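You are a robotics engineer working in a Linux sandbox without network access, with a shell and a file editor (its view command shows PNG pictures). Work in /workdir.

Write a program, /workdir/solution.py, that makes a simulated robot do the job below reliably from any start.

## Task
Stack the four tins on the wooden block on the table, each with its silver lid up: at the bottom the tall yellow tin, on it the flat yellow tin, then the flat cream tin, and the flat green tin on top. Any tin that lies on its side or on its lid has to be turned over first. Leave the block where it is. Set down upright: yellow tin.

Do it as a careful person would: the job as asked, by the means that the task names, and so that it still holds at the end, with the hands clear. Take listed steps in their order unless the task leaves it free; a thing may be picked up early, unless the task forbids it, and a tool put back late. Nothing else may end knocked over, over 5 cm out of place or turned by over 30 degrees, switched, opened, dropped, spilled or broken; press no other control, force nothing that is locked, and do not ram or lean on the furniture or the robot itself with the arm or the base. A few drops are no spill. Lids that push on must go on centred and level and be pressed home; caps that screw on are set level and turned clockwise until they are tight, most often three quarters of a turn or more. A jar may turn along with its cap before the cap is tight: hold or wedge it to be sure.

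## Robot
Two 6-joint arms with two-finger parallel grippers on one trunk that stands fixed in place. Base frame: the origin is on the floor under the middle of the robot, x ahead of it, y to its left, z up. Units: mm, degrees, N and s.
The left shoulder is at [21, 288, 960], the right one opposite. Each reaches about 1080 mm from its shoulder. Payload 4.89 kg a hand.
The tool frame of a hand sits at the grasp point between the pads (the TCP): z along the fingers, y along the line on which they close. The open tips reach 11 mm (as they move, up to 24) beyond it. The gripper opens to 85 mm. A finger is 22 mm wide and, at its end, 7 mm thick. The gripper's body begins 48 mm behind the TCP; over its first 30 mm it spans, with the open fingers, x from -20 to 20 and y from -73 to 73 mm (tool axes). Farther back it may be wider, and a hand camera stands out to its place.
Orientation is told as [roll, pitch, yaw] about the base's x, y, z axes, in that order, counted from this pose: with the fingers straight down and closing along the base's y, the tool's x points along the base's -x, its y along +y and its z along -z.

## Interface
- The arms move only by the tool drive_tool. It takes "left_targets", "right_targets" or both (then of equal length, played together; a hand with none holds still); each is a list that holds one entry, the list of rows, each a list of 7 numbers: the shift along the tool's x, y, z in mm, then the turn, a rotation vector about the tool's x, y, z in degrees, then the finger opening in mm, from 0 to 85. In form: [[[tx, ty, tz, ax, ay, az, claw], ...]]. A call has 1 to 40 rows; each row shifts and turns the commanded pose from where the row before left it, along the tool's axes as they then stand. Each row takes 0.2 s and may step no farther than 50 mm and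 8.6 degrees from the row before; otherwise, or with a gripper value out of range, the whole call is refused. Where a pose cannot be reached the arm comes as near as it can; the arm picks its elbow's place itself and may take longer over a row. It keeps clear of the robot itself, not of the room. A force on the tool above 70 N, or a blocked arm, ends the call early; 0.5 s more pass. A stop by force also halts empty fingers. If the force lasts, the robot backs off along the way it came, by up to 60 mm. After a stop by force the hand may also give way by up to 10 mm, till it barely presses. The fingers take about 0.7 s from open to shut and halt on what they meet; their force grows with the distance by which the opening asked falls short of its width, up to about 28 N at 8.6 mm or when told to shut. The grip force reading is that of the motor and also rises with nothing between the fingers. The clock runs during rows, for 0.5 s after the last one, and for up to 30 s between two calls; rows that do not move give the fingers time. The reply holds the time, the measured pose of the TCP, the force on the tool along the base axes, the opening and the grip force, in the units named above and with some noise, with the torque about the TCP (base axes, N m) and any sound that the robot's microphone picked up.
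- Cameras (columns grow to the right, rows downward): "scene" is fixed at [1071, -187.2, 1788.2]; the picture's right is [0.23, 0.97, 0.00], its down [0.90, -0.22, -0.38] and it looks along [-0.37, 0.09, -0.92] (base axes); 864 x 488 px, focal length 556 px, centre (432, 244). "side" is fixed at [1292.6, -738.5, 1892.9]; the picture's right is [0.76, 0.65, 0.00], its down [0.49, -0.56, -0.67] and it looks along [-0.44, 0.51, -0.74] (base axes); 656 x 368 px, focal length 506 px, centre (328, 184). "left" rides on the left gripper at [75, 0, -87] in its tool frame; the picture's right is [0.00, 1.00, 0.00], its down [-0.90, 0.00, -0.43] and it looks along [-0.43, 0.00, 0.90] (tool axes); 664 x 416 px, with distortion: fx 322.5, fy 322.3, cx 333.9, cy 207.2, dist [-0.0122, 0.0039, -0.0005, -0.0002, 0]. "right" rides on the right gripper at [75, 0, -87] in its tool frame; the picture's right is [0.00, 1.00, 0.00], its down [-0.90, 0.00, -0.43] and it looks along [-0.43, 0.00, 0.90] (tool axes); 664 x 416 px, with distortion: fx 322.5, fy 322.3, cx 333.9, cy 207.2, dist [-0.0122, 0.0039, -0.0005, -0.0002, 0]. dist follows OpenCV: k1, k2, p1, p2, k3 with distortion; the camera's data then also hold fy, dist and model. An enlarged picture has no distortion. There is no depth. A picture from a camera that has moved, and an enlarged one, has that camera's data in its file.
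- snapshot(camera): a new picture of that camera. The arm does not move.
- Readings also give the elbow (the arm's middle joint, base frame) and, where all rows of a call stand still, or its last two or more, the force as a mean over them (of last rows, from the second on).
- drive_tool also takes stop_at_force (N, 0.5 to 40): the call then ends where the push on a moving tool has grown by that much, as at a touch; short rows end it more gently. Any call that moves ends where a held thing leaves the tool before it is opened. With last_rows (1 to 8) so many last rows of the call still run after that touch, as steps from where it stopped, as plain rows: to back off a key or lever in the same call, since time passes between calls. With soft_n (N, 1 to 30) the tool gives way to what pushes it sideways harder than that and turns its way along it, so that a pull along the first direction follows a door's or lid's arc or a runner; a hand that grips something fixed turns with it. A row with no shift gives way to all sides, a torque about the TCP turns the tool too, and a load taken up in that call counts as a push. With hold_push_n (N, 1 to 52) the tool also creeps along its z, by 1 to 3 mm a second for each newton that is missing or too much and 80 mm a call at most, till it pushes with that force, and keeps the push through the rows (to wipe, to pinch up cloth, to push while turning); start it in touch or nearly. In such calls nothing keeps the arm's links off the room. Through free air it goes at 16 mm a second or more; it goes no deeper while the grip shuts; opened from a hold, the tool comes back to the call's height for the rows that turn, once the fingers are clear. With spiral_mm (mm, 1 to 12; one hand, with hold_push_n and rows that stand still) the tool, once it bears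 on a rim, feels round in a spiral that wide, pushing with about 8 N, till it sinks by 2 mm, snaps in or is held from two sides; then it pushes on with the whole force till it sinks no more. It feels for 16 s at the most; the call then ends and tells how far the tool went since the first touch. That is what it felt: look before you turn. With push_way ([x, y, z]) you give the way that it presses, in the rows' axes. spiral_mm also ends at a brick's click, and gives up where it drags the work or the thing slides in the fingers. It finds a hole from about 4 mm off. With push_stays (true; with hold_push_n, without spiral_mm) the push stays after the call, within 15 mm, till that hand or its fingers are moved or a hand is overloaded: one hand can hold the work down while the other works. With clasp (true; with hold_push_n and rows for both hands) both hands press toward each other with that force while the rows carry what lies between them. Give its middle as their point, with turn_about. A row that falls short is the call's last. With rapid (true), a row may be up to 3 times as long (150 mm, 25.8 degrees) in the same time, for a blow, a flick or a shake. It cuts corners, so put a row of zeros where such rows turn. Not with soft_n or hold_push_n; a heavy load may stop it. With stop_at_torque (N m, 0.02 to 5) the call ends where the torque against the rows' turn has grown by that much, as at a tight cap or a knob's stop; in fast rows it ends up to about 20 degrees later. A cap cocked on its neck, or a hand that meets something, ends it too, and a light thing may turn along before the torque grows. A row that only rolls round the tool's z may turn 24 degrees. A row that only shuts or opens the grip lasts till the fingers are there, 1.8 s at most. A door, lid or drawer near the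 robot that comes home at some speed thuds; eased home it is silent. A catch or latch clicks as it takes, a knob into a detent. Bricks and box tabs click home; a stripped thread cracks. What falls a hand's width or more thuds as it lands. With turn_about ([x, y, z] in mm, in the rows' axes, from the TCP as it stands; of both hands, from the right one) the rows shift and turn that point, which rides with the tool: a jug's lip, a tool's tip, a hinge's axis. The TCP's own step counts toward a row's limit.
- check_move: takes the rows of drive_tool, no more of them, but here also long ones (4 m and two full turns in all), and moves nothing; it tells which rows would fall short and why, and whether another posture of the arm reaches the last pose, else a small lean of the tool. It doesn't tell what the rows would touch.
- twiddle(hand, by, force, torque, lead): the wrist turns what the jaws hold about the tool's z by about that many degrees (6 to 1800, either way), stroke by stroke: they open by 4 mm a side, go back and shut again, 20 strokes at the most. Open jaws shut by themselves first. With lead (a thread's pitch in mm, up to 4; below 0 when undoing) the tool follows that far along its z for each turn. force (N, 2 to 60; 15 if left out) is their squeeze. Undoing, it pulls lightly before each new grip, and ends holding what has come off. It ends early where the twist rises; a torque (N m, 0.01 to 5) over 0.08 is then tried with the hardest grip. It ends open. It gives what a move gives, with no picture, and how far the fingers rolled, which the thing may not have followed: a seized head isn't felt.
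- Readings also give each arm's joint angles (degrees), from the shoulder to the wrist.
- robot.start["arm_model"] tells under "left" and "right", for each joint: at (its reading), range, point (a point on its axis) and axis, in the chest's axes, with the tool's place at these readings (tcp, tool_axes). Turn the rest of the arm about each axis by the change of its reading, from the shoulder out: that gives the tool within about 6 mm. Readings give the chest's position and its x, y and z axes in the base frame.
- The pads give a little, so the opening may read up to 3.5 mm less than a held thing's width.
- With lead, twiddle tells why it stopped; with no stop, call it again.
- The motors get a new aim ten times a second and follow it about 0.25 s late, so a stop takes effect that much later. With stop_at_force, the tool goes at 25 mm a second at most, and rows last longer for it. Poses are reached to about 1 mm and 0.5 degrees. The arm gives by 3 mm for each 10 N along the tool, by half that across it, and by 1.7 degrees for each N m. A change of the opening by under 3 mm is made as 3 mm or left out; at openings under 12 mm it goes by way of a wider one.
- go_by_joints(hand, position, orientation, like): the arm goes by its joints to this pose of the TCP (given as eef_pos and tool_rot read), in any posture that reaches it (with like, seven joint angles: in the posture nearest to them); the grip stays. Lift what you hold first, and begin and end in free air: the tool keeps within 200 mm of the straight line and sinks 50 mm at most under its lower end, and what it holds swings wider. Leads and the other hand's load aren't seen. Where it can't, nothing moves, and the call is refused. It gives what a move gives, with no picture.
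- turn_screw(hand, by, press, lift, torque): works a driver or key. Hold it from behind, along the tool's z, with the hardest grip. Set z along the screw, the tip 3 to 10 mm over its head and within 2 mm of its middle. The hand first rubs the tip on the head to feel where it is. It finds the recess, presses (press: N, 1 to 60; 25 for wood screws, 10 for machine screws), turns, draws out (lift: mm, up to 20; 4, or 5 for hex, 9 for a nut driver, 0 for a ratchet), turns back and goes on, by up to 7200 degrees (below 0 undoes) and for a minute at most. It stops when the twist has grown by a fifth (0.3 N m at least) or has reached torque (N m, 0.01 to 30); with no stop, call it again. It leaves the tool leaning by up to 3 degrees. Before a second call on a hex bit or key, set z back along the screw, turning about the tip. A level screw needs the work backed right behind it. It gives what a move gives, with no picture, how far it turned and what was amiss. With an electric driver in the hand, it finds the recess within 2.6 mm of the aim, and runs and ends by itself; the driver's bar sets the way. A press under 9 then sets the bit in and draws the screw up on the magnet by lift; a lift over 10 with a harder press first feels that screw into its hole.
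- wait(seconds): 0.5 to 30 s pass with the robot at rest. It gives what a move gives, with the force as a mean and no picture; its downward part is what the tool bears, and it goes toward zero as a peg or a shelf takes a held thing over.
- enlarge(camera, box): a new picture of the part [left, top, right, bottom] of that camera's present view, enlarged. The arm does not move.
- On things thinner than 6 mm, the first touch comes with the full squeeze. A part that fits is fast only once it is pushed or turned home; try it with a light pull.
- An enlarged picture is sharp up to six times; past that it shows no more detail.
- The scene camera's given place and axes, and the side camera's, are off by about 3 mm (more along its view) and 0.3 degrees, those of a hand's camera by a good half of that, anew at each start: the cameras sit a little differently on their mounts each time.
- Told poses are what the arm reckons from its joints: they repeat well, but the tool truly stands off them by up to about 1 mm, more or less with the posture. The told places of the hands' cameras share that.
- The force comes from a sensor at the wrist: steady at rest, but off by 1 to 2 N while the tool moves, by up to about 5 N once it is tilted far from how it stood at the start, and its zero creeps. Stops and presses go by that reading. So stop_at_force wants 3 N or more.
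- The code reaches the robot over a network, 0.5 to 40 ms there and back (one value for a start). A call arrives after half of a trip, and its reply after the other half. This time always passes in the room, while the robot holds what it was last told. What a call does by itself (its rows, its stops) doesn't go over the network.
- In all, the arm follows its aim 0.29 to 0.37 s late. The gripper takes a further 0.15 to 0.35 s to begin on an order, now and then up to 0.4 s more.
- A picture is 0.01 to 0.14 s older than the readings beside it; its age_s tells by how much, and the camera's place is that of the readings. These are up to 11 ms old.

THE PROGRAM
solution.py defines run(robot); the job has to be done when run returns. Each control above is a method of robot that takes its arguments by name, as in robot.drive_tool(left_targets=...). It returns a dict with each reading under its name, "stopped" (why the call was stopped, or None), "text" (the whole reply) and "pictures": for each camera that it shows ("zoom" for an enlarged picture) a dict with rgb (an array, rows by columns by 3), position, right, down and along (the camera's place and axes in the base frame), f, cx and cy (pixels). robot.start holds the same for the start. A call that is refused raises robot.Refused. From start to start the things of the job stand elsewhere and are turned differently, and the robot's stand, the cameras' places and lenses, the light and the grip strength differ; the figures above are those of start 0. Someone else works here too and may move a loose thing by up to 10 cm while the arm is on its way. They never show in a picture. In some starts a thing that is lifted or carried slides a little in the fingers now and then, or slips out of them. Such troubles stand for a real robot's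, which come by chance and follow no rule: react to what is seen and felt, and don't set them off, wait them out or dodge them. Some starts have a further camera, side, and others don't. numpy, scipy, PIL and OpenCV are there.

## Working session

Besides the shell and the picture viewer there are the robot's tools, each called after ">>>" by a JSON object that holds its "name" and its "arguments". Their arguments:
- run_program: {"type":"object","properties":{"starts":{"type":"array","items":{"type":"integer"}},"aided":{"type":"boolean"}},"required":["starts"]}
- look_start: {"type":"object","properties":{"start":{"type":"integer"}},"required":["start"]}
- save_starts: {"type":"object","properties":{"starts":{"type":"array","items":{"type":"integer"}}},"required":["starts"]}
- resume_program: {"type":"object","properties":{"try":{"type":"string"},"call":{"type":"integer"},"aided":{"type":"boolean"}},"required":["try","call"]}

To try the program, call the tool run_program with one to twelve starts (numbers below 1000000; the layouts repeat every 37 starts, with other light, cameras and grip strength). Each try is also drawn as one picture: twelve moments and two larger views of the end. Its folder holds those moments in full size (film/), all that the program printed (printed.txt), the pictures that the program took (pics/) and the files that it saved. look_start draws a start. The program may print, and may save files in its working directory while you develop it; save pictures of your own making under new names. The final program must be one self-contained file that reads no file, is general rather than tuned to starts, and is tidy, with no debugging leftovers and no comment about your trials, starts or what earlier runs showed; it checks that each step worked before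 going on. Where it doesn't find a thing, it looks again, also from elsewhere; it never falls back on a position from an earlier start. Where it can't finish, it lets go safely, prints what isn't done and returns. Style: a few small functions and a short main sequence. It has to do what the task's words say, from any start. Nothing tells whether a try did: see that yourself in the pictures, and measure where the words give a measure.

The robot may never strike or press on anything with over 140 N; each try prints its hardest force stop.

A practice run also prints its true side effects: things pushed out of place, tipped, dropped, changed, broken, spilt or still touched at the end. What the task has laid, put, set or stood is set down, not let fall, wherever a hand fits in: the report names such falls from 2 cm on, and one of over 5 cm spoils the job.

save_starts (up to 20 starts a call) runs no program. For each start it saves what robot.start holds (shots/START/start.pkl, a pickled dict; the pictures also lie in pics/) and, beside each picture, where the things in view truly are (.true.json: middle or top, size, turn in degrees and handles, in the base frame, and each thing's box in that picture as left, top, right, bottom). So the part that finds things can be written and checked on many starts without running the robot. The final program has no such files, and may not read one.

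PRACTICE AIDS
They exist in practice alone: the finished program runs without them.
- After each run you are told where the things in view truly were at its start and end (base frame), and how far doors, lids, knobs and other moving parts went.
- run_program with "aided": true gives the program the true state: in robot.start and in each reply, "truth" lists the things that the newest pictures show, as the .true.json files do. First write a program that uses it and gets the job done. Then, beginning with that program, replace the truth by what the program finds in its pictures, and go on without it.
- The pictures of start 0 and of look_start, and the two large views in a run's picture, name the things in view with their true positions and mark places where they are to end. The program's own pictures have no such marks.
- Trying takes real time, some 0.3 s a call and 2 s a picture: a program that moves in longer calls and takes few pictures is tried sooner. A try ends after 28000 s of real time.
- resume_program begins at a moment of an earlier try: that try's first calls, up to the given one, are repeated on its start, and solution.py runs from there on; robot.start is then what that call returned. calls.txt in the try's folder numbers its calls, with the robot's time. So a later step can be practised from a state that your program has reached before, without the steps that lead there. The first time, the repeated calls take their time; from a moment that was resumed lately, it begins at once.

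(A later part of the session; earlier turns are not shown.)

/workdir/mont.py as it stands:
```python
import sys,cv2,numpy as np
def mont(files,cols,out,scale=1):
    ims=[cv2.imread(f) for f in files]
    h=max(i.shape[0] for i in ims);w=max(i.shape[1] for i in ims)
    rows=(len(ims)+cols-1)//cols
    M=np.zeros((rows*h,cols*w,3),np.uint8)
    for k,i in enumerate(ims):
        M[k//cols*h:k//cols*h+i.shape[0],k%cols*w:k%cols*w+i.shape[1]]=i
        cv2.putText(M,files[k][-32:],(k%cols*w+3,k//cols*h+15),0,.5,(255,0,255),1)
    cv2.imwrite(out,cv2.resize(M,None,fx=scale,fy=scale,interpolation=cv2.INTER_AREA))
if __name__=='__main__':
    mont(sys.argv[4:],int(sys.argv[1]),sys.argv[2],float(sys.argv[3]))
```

View /workdir/v/a.png

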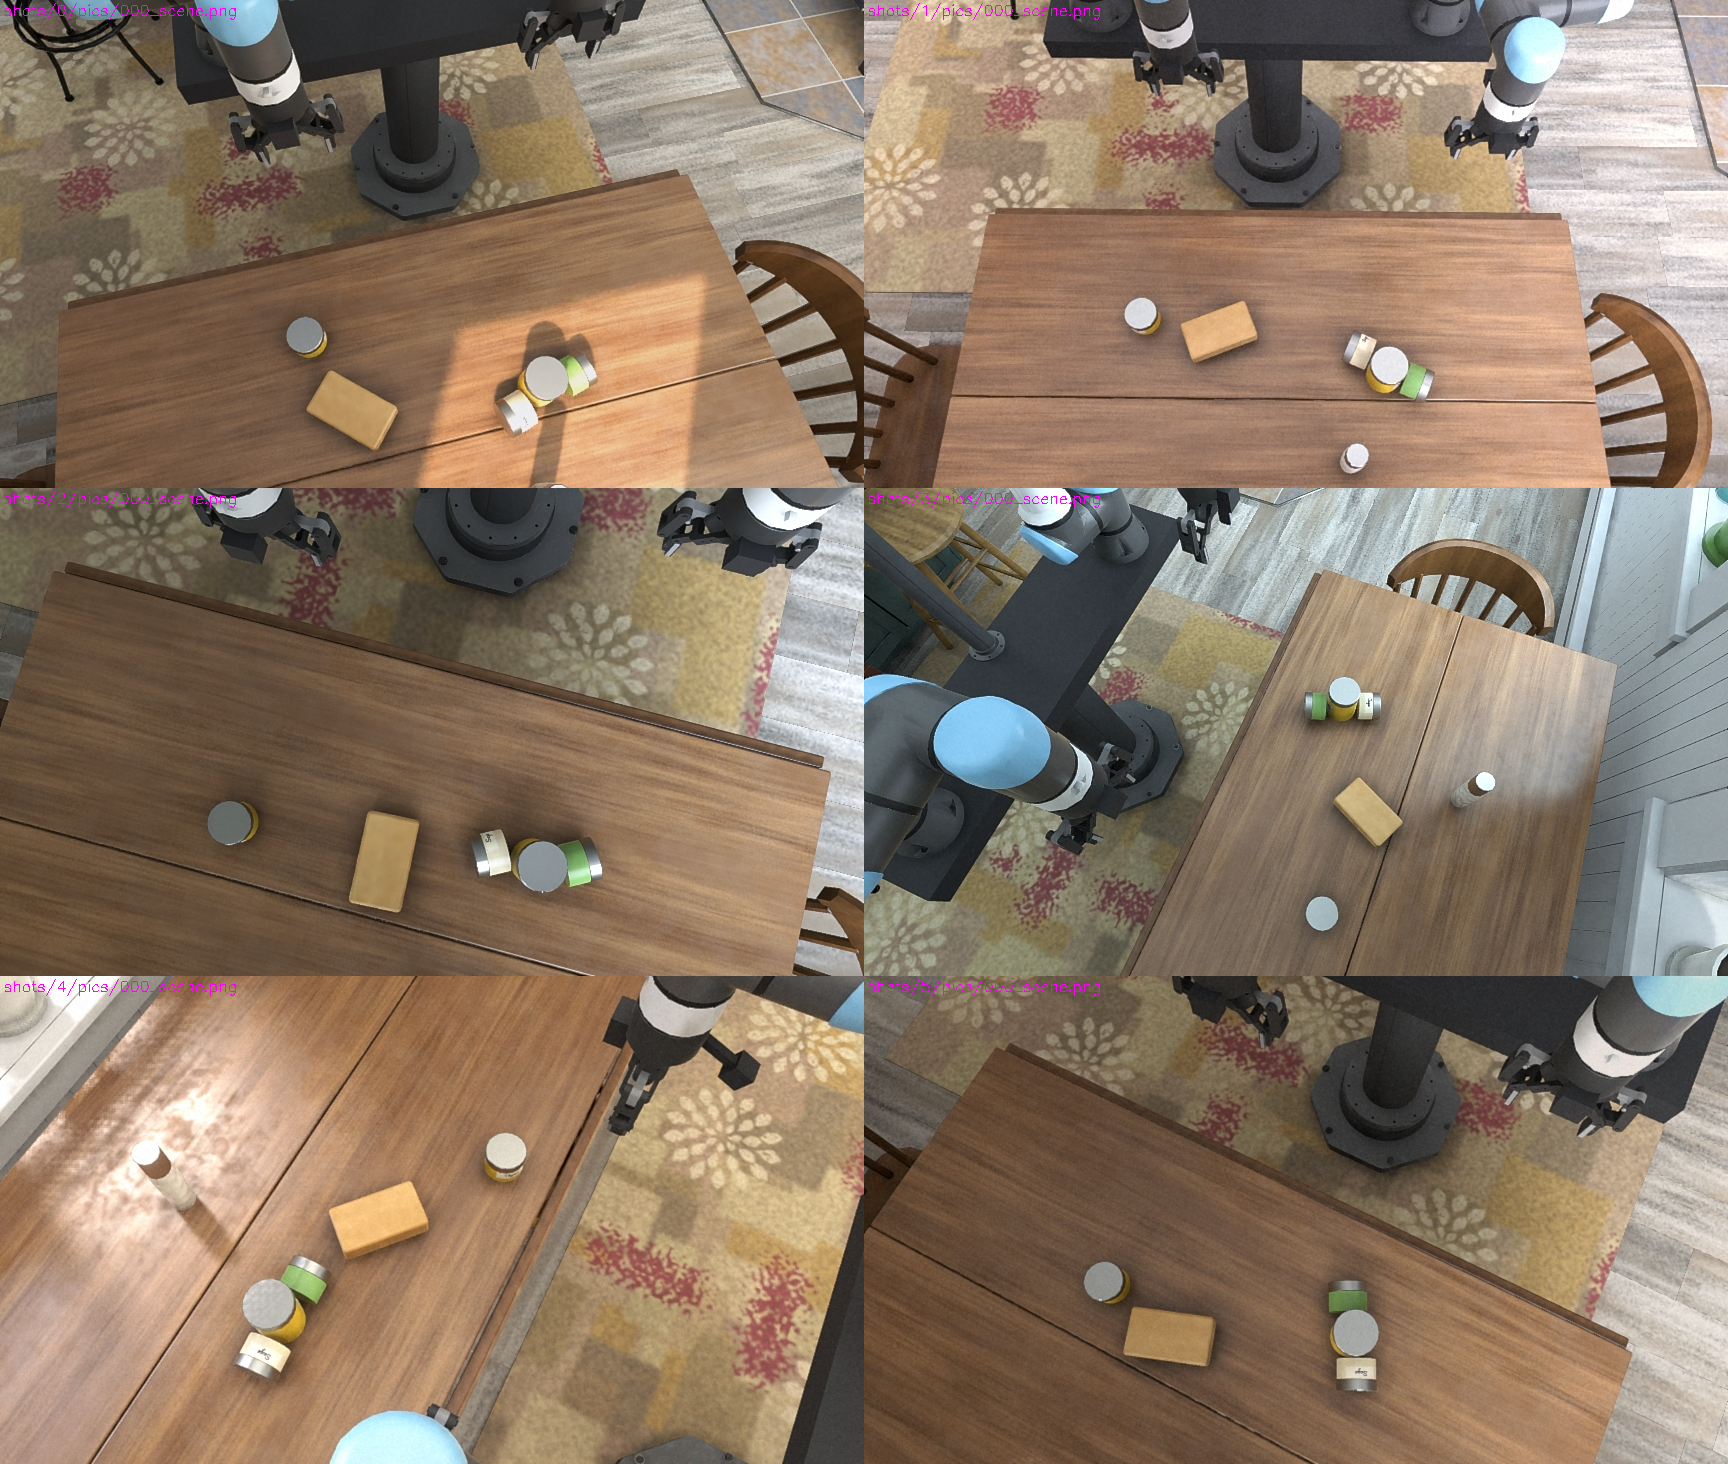

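View /workdir/v/b.png

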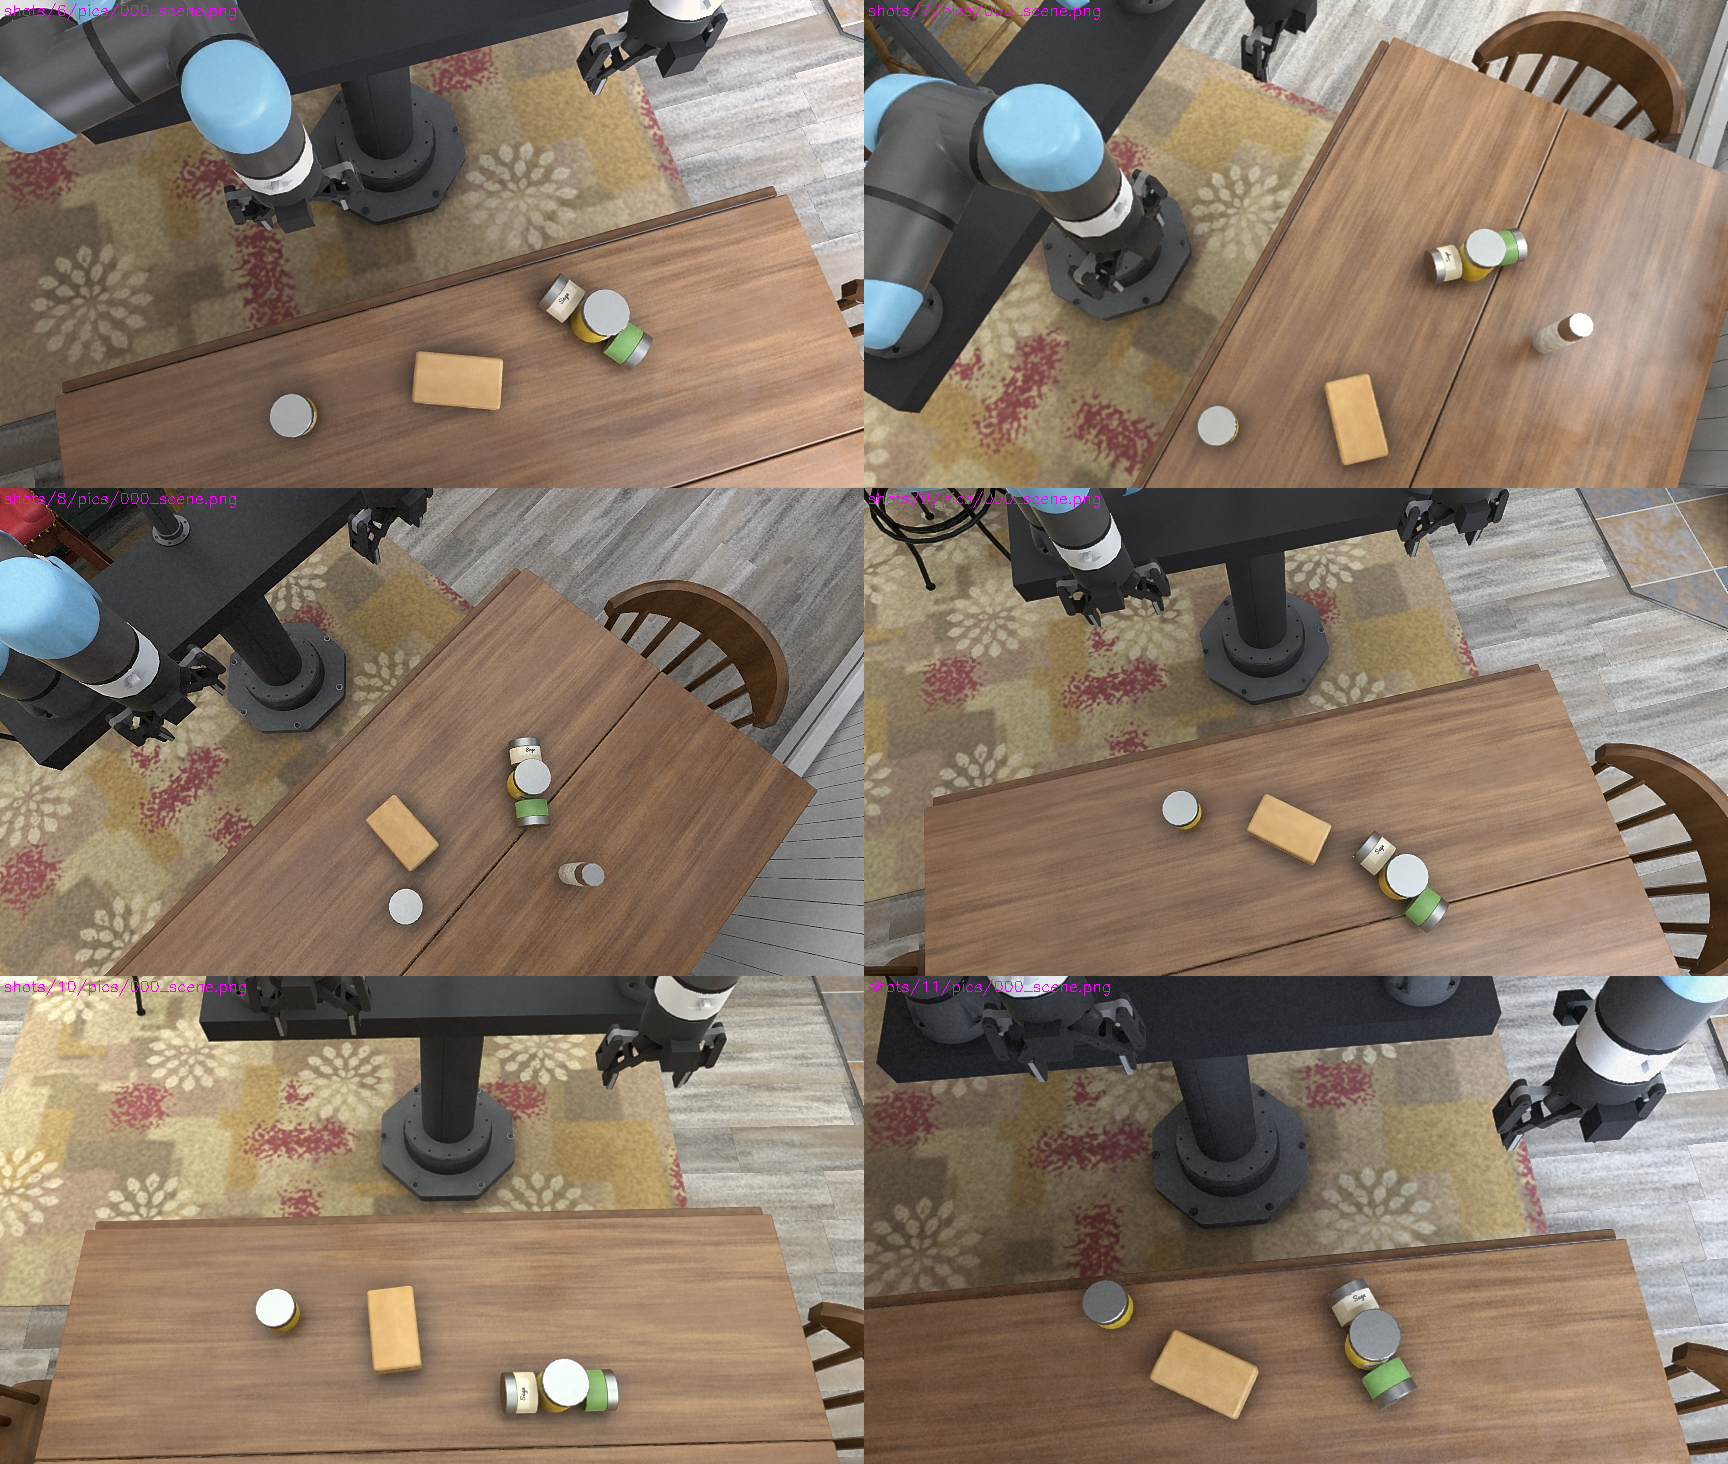

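```bash
cd /workdir; cat > solution.py <<'E'
import numpy as np, pickle
def run(robot):
    print([m for m in dir(robot) if not m.startswith('_')])
    print(robot.start.get('truth'))
    r=robot.snapshot(camera='scene')
    print(r['text'], list(r))
    for t in robot.start['truth']:
        print(t)
    import json
    p=robot.start['pictures']
    for cam in ('scene','side'):
        c=p[cam]
        for t in robot.start['truth']:
            if t['name'] in('flints tin','thyme tin'):
                d=np.array(t['centre'])-c['position']
                u=c['cx']+c['f']*d@c['right']/(d@c['along']);v=c['cy']+c['f']*d@c['down']/(d@c['along'])
                r=robot.enlarge(camera=cam,box=[int(u-72),int(v-41),int(u+72),int(v+41)])
                z=r['pictures']['zoom'];print({k:(v if k!='rgb' else v.shape) for k,v in z.items()}, r['text'])
    r=robot.check_move(left_targets=[[[-300,0,0,0,0,0,85],[0,0,200,0,0,0,85],[0,0,0,0,90,0,85]]])
    print(r)
    r=robot.drive_tool(left_targets=[[[-40,0,0,0,0,0,85]]*10])
    print(r['text'],list(r['pictures']))
    r=robot.drive_tool(left_targets=[[[-10,0,10,0,0,0,85]]*10])
    print(r['text'],list(r['pictures']))
    r=robot.wait(seconds=0.5)
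    print(r['text'],list(r.get('pictures',[])))
E
```

```text
(no output)
```

>>> {"name": "run_program", "arguments": {"starts": [0], "aided": true}}

```text
start 0: the program ran to its end; ended at 5 s after 9 calls; force stops 0; side effects: none; picture: runs/002_start0/film.png
truly, at the start (base frame, mm): flints tin middle [963.0, 30.0, 810.0], turned -165.0 degrees; spoon rest block middle [928.0, -300.0, 780.0], turned -132.0 degrees; thyme tin middle [783.0, -358.0, 785.0], turned -155.0 degrees; sage tin middle [1001.0, -27.0, 793.0], turned -166.0 degrees; mint tin middle [960.0, 96.0, 793.0], turned -165.0 degrees
truly, at the end (base frame, mm): flints tin middle [963.0, 30.0, 810.0], turned -165.0 degrees; spoon rest block middle [928.0, -300.0, 780.0], turned -132.0 degrees; thyme tin middle [783.0, -358.0, 785.0], turned -155.0 degrees; sage tin middle [1001.0, -27.0, 793.0], turned -166.0 degrees; mint tin middle [960.0, 96.0, 793.0], turned -165.0 degrees; salt shaker middle [1137.0, -20.0, 840.0], turned 0.0 degrees
tool_rot: [-0.2, -0.1, 0.0]
left_wrist_force: [-0.6, -0.3, 0.1]
left_moment: [0.05, -0.07, 0.02]
left_finger_gap: 85.1
left_finger_force: 0.1
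left_joint angles: [10.8, 59.0, 0.0, 1.1, 60.2, 89.8, 10.9]
left_elbow: [415.8, 345.2, 1179.0]
left hand out of reach, approached as far as the arm can: row 8 (row 8: joint 3 at its end (1 is at the shoulder); short by 40.0 mm and 0.0 degrees)
right_eef_pos: [595.3, -278.4, 1103.9]
right_tool_rot: [0.0, 0.0, -0.1]
right_wrist_force: [-0.1, -1.3, 0.4]
right_moment: [0.18, -0.01, 0.0]
right_finger_gap: 85.1
right_finger_force: 0.1
right_joint angles: [0.8, 6.3, 0.0, 89.0, 95.3, 90.0, 0.9]
right_elbow: [107.0, -411.9, 1382.0]
left joints allow a turn about the tool's z of: [180.0, -160.0]
chest position: [-0.0, -0.0, 960.0]
chest axes: [[1.0, 0.0, 0.0001], [0.0, 1.0, 0.0], [-0.0001, 0.0, 1.0]] []
time_s: 3.7
left_eef_pos: [832.9, 137.1, 1122.0]
left_tool_rot: [-0.3, -0.2, 0.0]
left_wrist_force: [0.1, 0.1, 0.4]
left_moment: [-0.04, 0.01, 0.01]
left_finger_gap: 85.1
left_finger_force: 0.2
left_joint angles: [10.6, 59.9, 0.0, 1.1, 61.3, 89.7, 10.6]
left_elbow: [419.9, 344.9, 1173.2]
left hand out of reach, approached as far as the arm can: row 2 (row 2: joint 3 at its end (1 is at the shoulder); short by 15.0 mm and 0.0 degrees)
right_eef_pos: [595.2, -278.4, 1103.9]
right_tool_rot: [0.0, 0.0, -0.1]
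right_wrist_force: [-0.4, -0.9, 0.3]
right_moment: [0.13, -0.05, 0.01]
right_finger_gap: 85.1
right_finger_force: 0.1
right_joint angles: [0.8, 6.3, 0.0, 89.0, 95.3, 90.0, 0.9]
right_elbow: [107.0, -411.9, 1382.0]
left joints allow a turn about the tool's z of: [180.0, -160.0]
chest position: [-0.0, -0.0, 960.0]
chest axes: [[1.0, 0.0, 0.0001], [0.0, 1.0, 0.0], [-0.0001, 0.0, 1.0]] []
time_s: 4.8
left_eef_pos: [833.4, 137.0, 1121.9]
left_tool_rot: [-0.4, -0.3, 0.0]
left_wrist_force: [-0.2, -0.2, 0.1]
left_mean force: [-0.18, -0.09, 0.14]
left_moment: [-0.03, -0.03, 0.03]
left_finger_gap: 85.1
left_finger_force: 0.1
left_joint angles: [10.6, 59.9, 0.0, 1.1, 61.4, 89.7, 10.6]
left_elbow: [419.9, 344.9, 1173.2]
right_eef_pos: [595.3, -278.4, 1103.8]
right_tool_rot: [0.0, 0.0, -0.1]
right_wrist_force: [-0.5, -1.1, 0.1]
right_mean force: [-0.44, -1.11, 0.3]
right_moment: [0.17, -0.07, 0.02]
right_finger_gap: 85.1
right_finger_force: 0.1
right_joint angles: [0.8, 6.3, 0.0, 89.0, 95.3, 90.0, 0.9]
right_elbow: [107.0, -411.9, 1382.0]
chest position: [-0.0, -0.0, 960.0]
chest axes: [[1.0, 0.0, 0.0], [0.0, 1.0, 0.0], [0.0, 0.0, 1.0]] []
```

```bash
cd /workdir; ls -R runs/002_start0; cat runs/002_start0/calls.txt; cat runs/002_start0/printed.txt | cut -c1-1500 | head -120
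```

```text
runs/002_start0:
calls.txt
film
film.png
pics
printed.txt
solution.py

runs/002_start0/film:
00_0s.png
01_0s.png
02_0s.png
03_0s.png
04_0s.png
05_0s.png
06_0s.png
07_0s.png
08_0s.png
09_5s.png
10_5s.png
11_5s.png

runs/002_start0/pics:
000_left.json
000_left.png
000_right.json
000_right.png
000_scene.json
000_scene.png
000_side.json
000_side.png
001_scene.json
001_scene.png
002_zoom.json
002_zoom.png
003_zoom.json
003_zoom.png
004_zoom.json
004_zoom.png
005_zoom.json
005_zoom.png
1 0.0 s snapshot
2 0.1 s enlarge
3 0.1 s enlarge
4 0.1 s enlarge
5 0.2 s enlarge
6 0.2 s check_move
7 2.6 s drive_tool
8 3.7 s drive_tool
9 4.8 s wait
['Refused', 'start']
[{'name': 'flints tin', 'centre': [963.0, 30.0, 810.0], 'size': [72.0, 72.0, 100.0], 'yaw': -165.0, 'tilt': 0, 'foot_top_z': [760.0, 860.0]}, {'name': 'spoon rest block', 'centre': [928.0, -300.0, 780.0], 'size': [140.0, 80.0, 40.0], 'yaw': -132.0, 'tilt': 0, 'foot_top_z': [760.0, 800.0]}, {'name': 'thyme tin', 'centre': [783.0, -358.0, 785.0], 'size': [66.0, 66.0, 50.0], 'yaw': -155.0, 'tilt': 0, 'foot_top_z': [760.0, 810.0]}, {'name': 'sage tin', 'centre': [1001.0, -27.0, 793.0], 'size': [66.0, 66.0, 50.0], 'yaw': -166.0, 'tilt': 88, 'foot_top_z': [745.0, 841.0]}, {'name': 'mint tin', 'centre': [960.0, 96.0, 793.0], 'size': [66.0, 66.0, 50.0], 'yaw': -165.0, 'tilt': 88, 'foot_top_z': [748.0, 838.0]}]
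taken ['stopped', 'text', 'taken', 'truth', 'pictures']
{'name': 'flints tin', 'centre': [963.0, 30.0, 810.0], 'size': [72.0, 72.0, 100.0], 'yaw': -165.0, 'tilt': 0, 'foot_top_z': [760.0, 860.0]}
{'name': 'spoon rest block', 'centre': [928.0, -300.0, 780.0], 'size': [140.0, 80.0, 40.0], 'yaw': -132.0, 'tilt': 0, 'foot_top_z': [760.0, 800.0]}
{'name': 'thyme tin', 'centre': [783.0, -358.0, 785.0], 'size': [66.0, 66.0, 50.0], 'yaw': -155.0, 'tilt': 0, 'foot_top_z': [760.0, 810.0]}
{'name': 'sage tin', 'centre': [1001.0, -27.0, 793.0], 'size': [66.0, 66.0, 50.0], 'yaw': -166.0, 'tilt': 88, 'foot_top_z': [745.0, 841.0]}
{'name': 'mint tin', 'centre': [960.0, 96.0, 793.0], 'size': [66.0, 66.0, 50.0], 'yaw': -165.0, 'tilt': 88, 'foot_top_z': [748.0, 838.0]}
{'position': array([1071. , -187.2, 1788.2]), 'right': array([0.2348, 0.9721, 0.    ]), 'down': array([ 0.8972, -0.2167, -0.3847]), 'along': array([-0.374 ,  0.0903, -0.923 ]), 'f': 3309.6, 'cx': -204.8, 'cy': -553.5, 'age_s': 0.049, 'rgb': (488, 864, 3)} 5.95 times; it has an f, cx and cy of its own
{'position': array([1071. , -187.2, 1788.2]), 'right': array([0.2348, 0.9721, 0.    ]), 'down': array([ 0.8972, -0.2167, -0.3847]), 'along': array([-0.374 ,  0.0903, -0.923 ]), 'f': 3309.6, 'cx': 1193.8, 'cy': -285.7, 'age_s': 0.089, 'rgb': (488, 864, 3)} 5.95 times; it has an f, cx and cy of its own
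{'position': array([1292.6, -738.5, 1892.9]), 'right': array([0.7581, 0.6522, 0.    ]), 'down': array([ 0.4857, -0.5645, -0.6674]), 'along': array([-0.4353,  0.506 , -0.7447]), 'f': 2268.7, 'cx': -93.9, 'cy': -31.4, 'age_s': 0.101, 'rgb': (368, 656, 3)} 4.49 times; it has an f, cx and cy of its own
{'position': array([1292.6, -738.5, 1892.9]), 'right': array([0.7581, 0.6522, 0.    ]), 'down': array([ 0.4857, -0.5645, -0.6674]), 'along': array([-0.4353,  0.506 , -0.7447]), 'f': 2268.7, 'cx': 583.8, 'cy': -323.1, 'age_s': 0.064, 'rgb': (368, 656, 3)} 4.49 times; it has an f, cx and cy of its own
{'stopped': None, 'text': 'left hand would fall short: row 1, 3 (row 1: joint 3 at its end (1 is at the shoulder); short by 20.0 mm and 0.0 degrees; no clear posture reaches the last pose from here)', 'left hand would fall short': 'row 1, 3 (row 1: joint 3 at its end (1 is at the shoulder); short by 20.0 mm and 0.0 degrees; no clear posture reaches the last pose from here)', 'truth': [{'name': 'flints tin', 'centre': [963.0, 30.0, 810.0], 'size': [72.0, 72.0, 100.0], 'yaw': -165.0, 'tilt': 0, 'foot_top_z': [760.0, 860.0]}, {'name': 'spoon rest block', 'centre': [928.0, -300.0, 780.0], 'size': [140.0, 80.0, 40.0], 'yaw': -132.0, 'tilt': 0, 'foot_top_z': [760.0, 800.0]}, {'name': 'thyme tin', 'centre': [783.0, -358.0, 785.0], 'size': [66.0, 66.0, 50.0], 'yaw': -155.0, 'tilt': 0, 'foot_top_z': [760.0, 810.0]}, {'name': 'sage tin', 'centre': [1001.0, -27.0, 793.0], 'size': [66.0, 66.0, 50.0], 'yaw': -166.0, 'tilt': 88, 'foot_top_z': [745.0, 841.0]}, {'name': 'mint tin', 'centre': [960.0, 96.0, 793.0], 'size': [66.0, 66.0, 50.0], 'yaw': -165.0, 'tilt': 88, 'foot_top_z': [748.0, 838.0]}], 'pictures': {}}
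time_s: 2.6
left_eef_pos: [824.7, 136.3, 1132.9]
left_tool_rot: [-0.2, -0.1, 0.0]
left_wrist_force: [-0.6, -0.3, 0.1]
left_moment: [0.05, -0.07, 0.02]
left_finger_gap: 85.1
left_finger_force: 0.1
left_joint angles: [10.8, 59.0, 0.0, 1.1, 60.2, 89.8, 10.9]
left_elbow: [415.8, 345.2, 1179.0]
left hand out of reach, approached as far as the arm can: row 8 (row 8: joint 3 at its end (1 is at the shoulder); short by 40.0 mm and 0.0 degrees)
right_eef_pos: [595.3, -278.4, 1103.9]
right_tool_rot: [0.0, 0.0, -0.1]
right_wrist_force: [-0.1, -1.3, 0.4]
right_moment: [0.18, -0.01, 0.0]
right_finger_gap: 85.1
right_finger_force: 0.1
right_joint angles: [0.8, 6.3, 0.0, 89.0, 95.3, 90.0, 0.9]
right_elbow: [107.0, -411.9, 1382.0]
left joints allow a turn about the tool's z of: [180.0, -160.0]
chest position: [-0.0, -0.0, 960.0]
chest axes: [[1.0, 0.0, 0.0001], [0.0, 1.0, 0.0], [-0.0001, 0.0, 1.0]] []
time_s: 3.7
left_eef_pos: [832.9, 137.1, 1122.0]
left_tool_rot: [-0.3, -0.2, 0.0]
left_wrist_force: [0.1, 0.1, 0.4]
left_moment: [-0.04, 0.01, 0.01]
left_finger_gap: 85.1
left_finger_force: 0.2
left_joint angles: [10.6, 59.9, 0.0, 1.1, 61.3, 89.7, 10.6]
left_elbow: [419.9, 344.9, 1173.2]
left hand out of reach, approached as far as the arm can: row 2 (row 2: joint 3 at its end (1 is at the shoulder); short by 15.0 mm and 0.0 degrees)
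right_eef_pos: [595.2, -278.4, 1103.9]
right_tool_rot: [0.0, 0.0, -0.1]
right_wrist_force: [-0.4, -0.9, 0.3]
right_moment: [0.13, -0.05, 0.01]
right_finger_gap: 85.1
right_finger_force: 0.1
right_joint angles: [0.8, 6.3, 0.0, 89.0, 95.3, 90.0, 0.9]
right_elbow: [107.0, -411.9, 1382.0]
left joints allow a turn about the tool's z of: [180.0, -160.0]
chest position: [-0.0, -0.0, 960.0]
chest axes: [[1.0, 0.0, 0.0001], [0.0, 1.0, 0.0], [-0.0001, 0.0, 1.0]] []
time_s: 4.8
left_eef_pos: [833.4, 137.0, 1121.9]
left_tool_rot: [-0.4, -0.3, 0.0]
left_wrist_force: [-0.2, -0.2, 0.1]
left_mean force: [-0.18, -0.09, 0.14]
left_moment: [-0.03, -0.03, 0.03]
left_finger_gap: 85.1
left_finger_force: 0.1
left_joint angles: [10.6, 59.9, 0.0, 1.1, 61.4, 89.7, 10.6]
left_elbow: [419.9, 344.9, 1173.2]
right_eef_pos: [595.3, -278.4, 1103.8]
right_tool_rot: [0.0, 0.0, -0.1]
right_wrist_force: [-0.5, -1.1, 0.1]
right_mean force: [-0.44, -1.11, 0.3]
right_moment: [0.17, -0.07, 0.02]
right_finger_gap: 85.1
right_finger_force: 0.1
right_joint angles: [0.8, 6.3, 0.0, 89.0, 95.3, 90.0, 0.9]
right_elbow: [107.0, -411.9, 1382.0]
chest position: [-0.0, -0.0, 960.0]
chest axes: [[1.0, 0.0, 0.0], [0.0, 1.0, 0.0], [0.0, 0.0, 1.0]] []
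```

View /workdir/runs/002_start0/film.png

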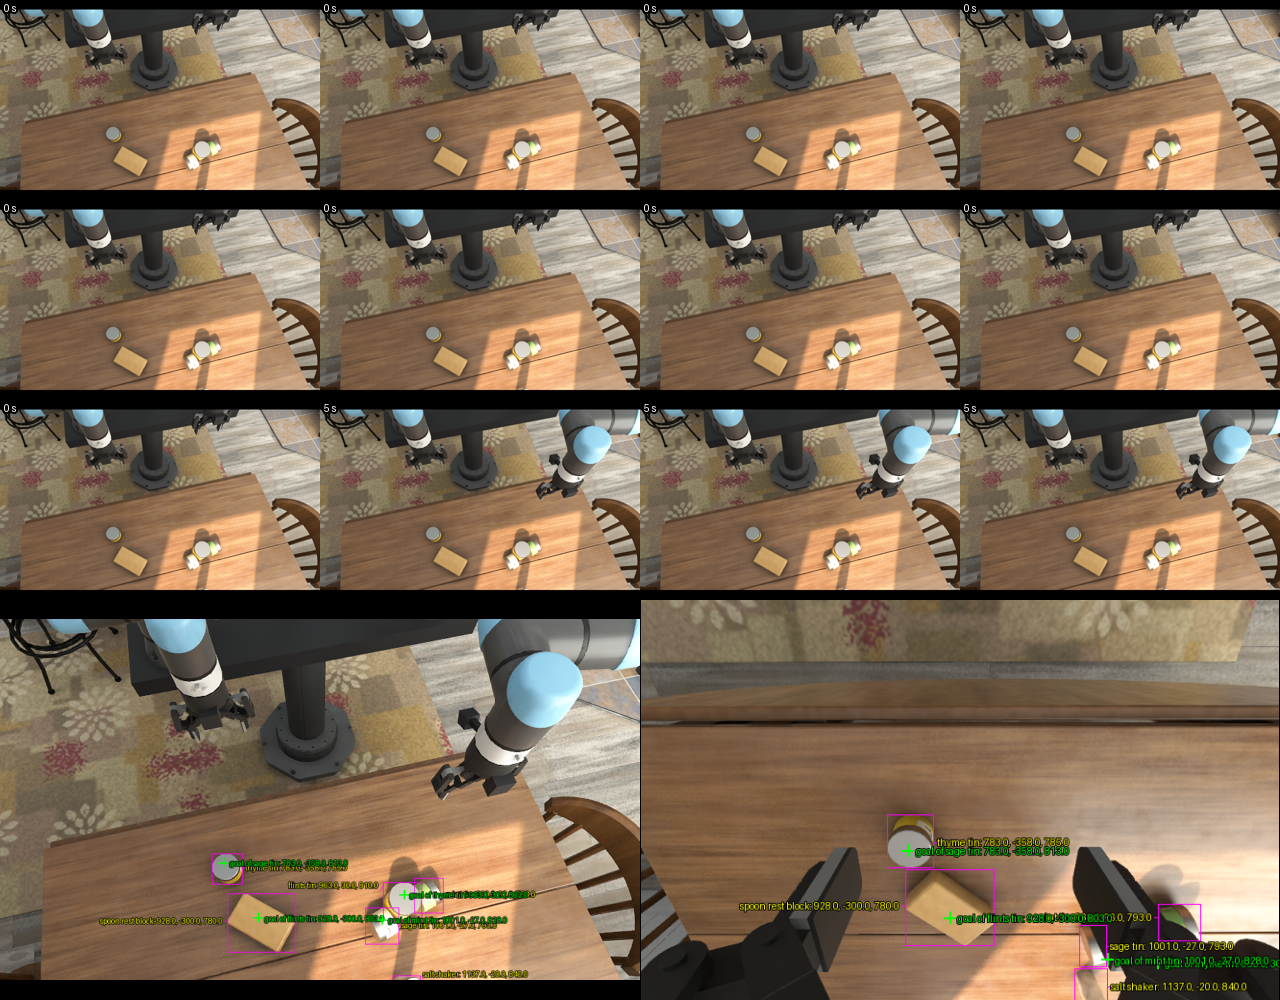

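```bash
cd /workdir; python3 mont.py 2 v/a.png 1 runs/002_start0/pics/00{2,3,4,5}_zoom.png;  python3 mont.py 3 v/b.png 1 shots/{0,1,2,3,4,5,6,7,8,9,10,11}/pics/000_side.png
```

```text
(no output)
```

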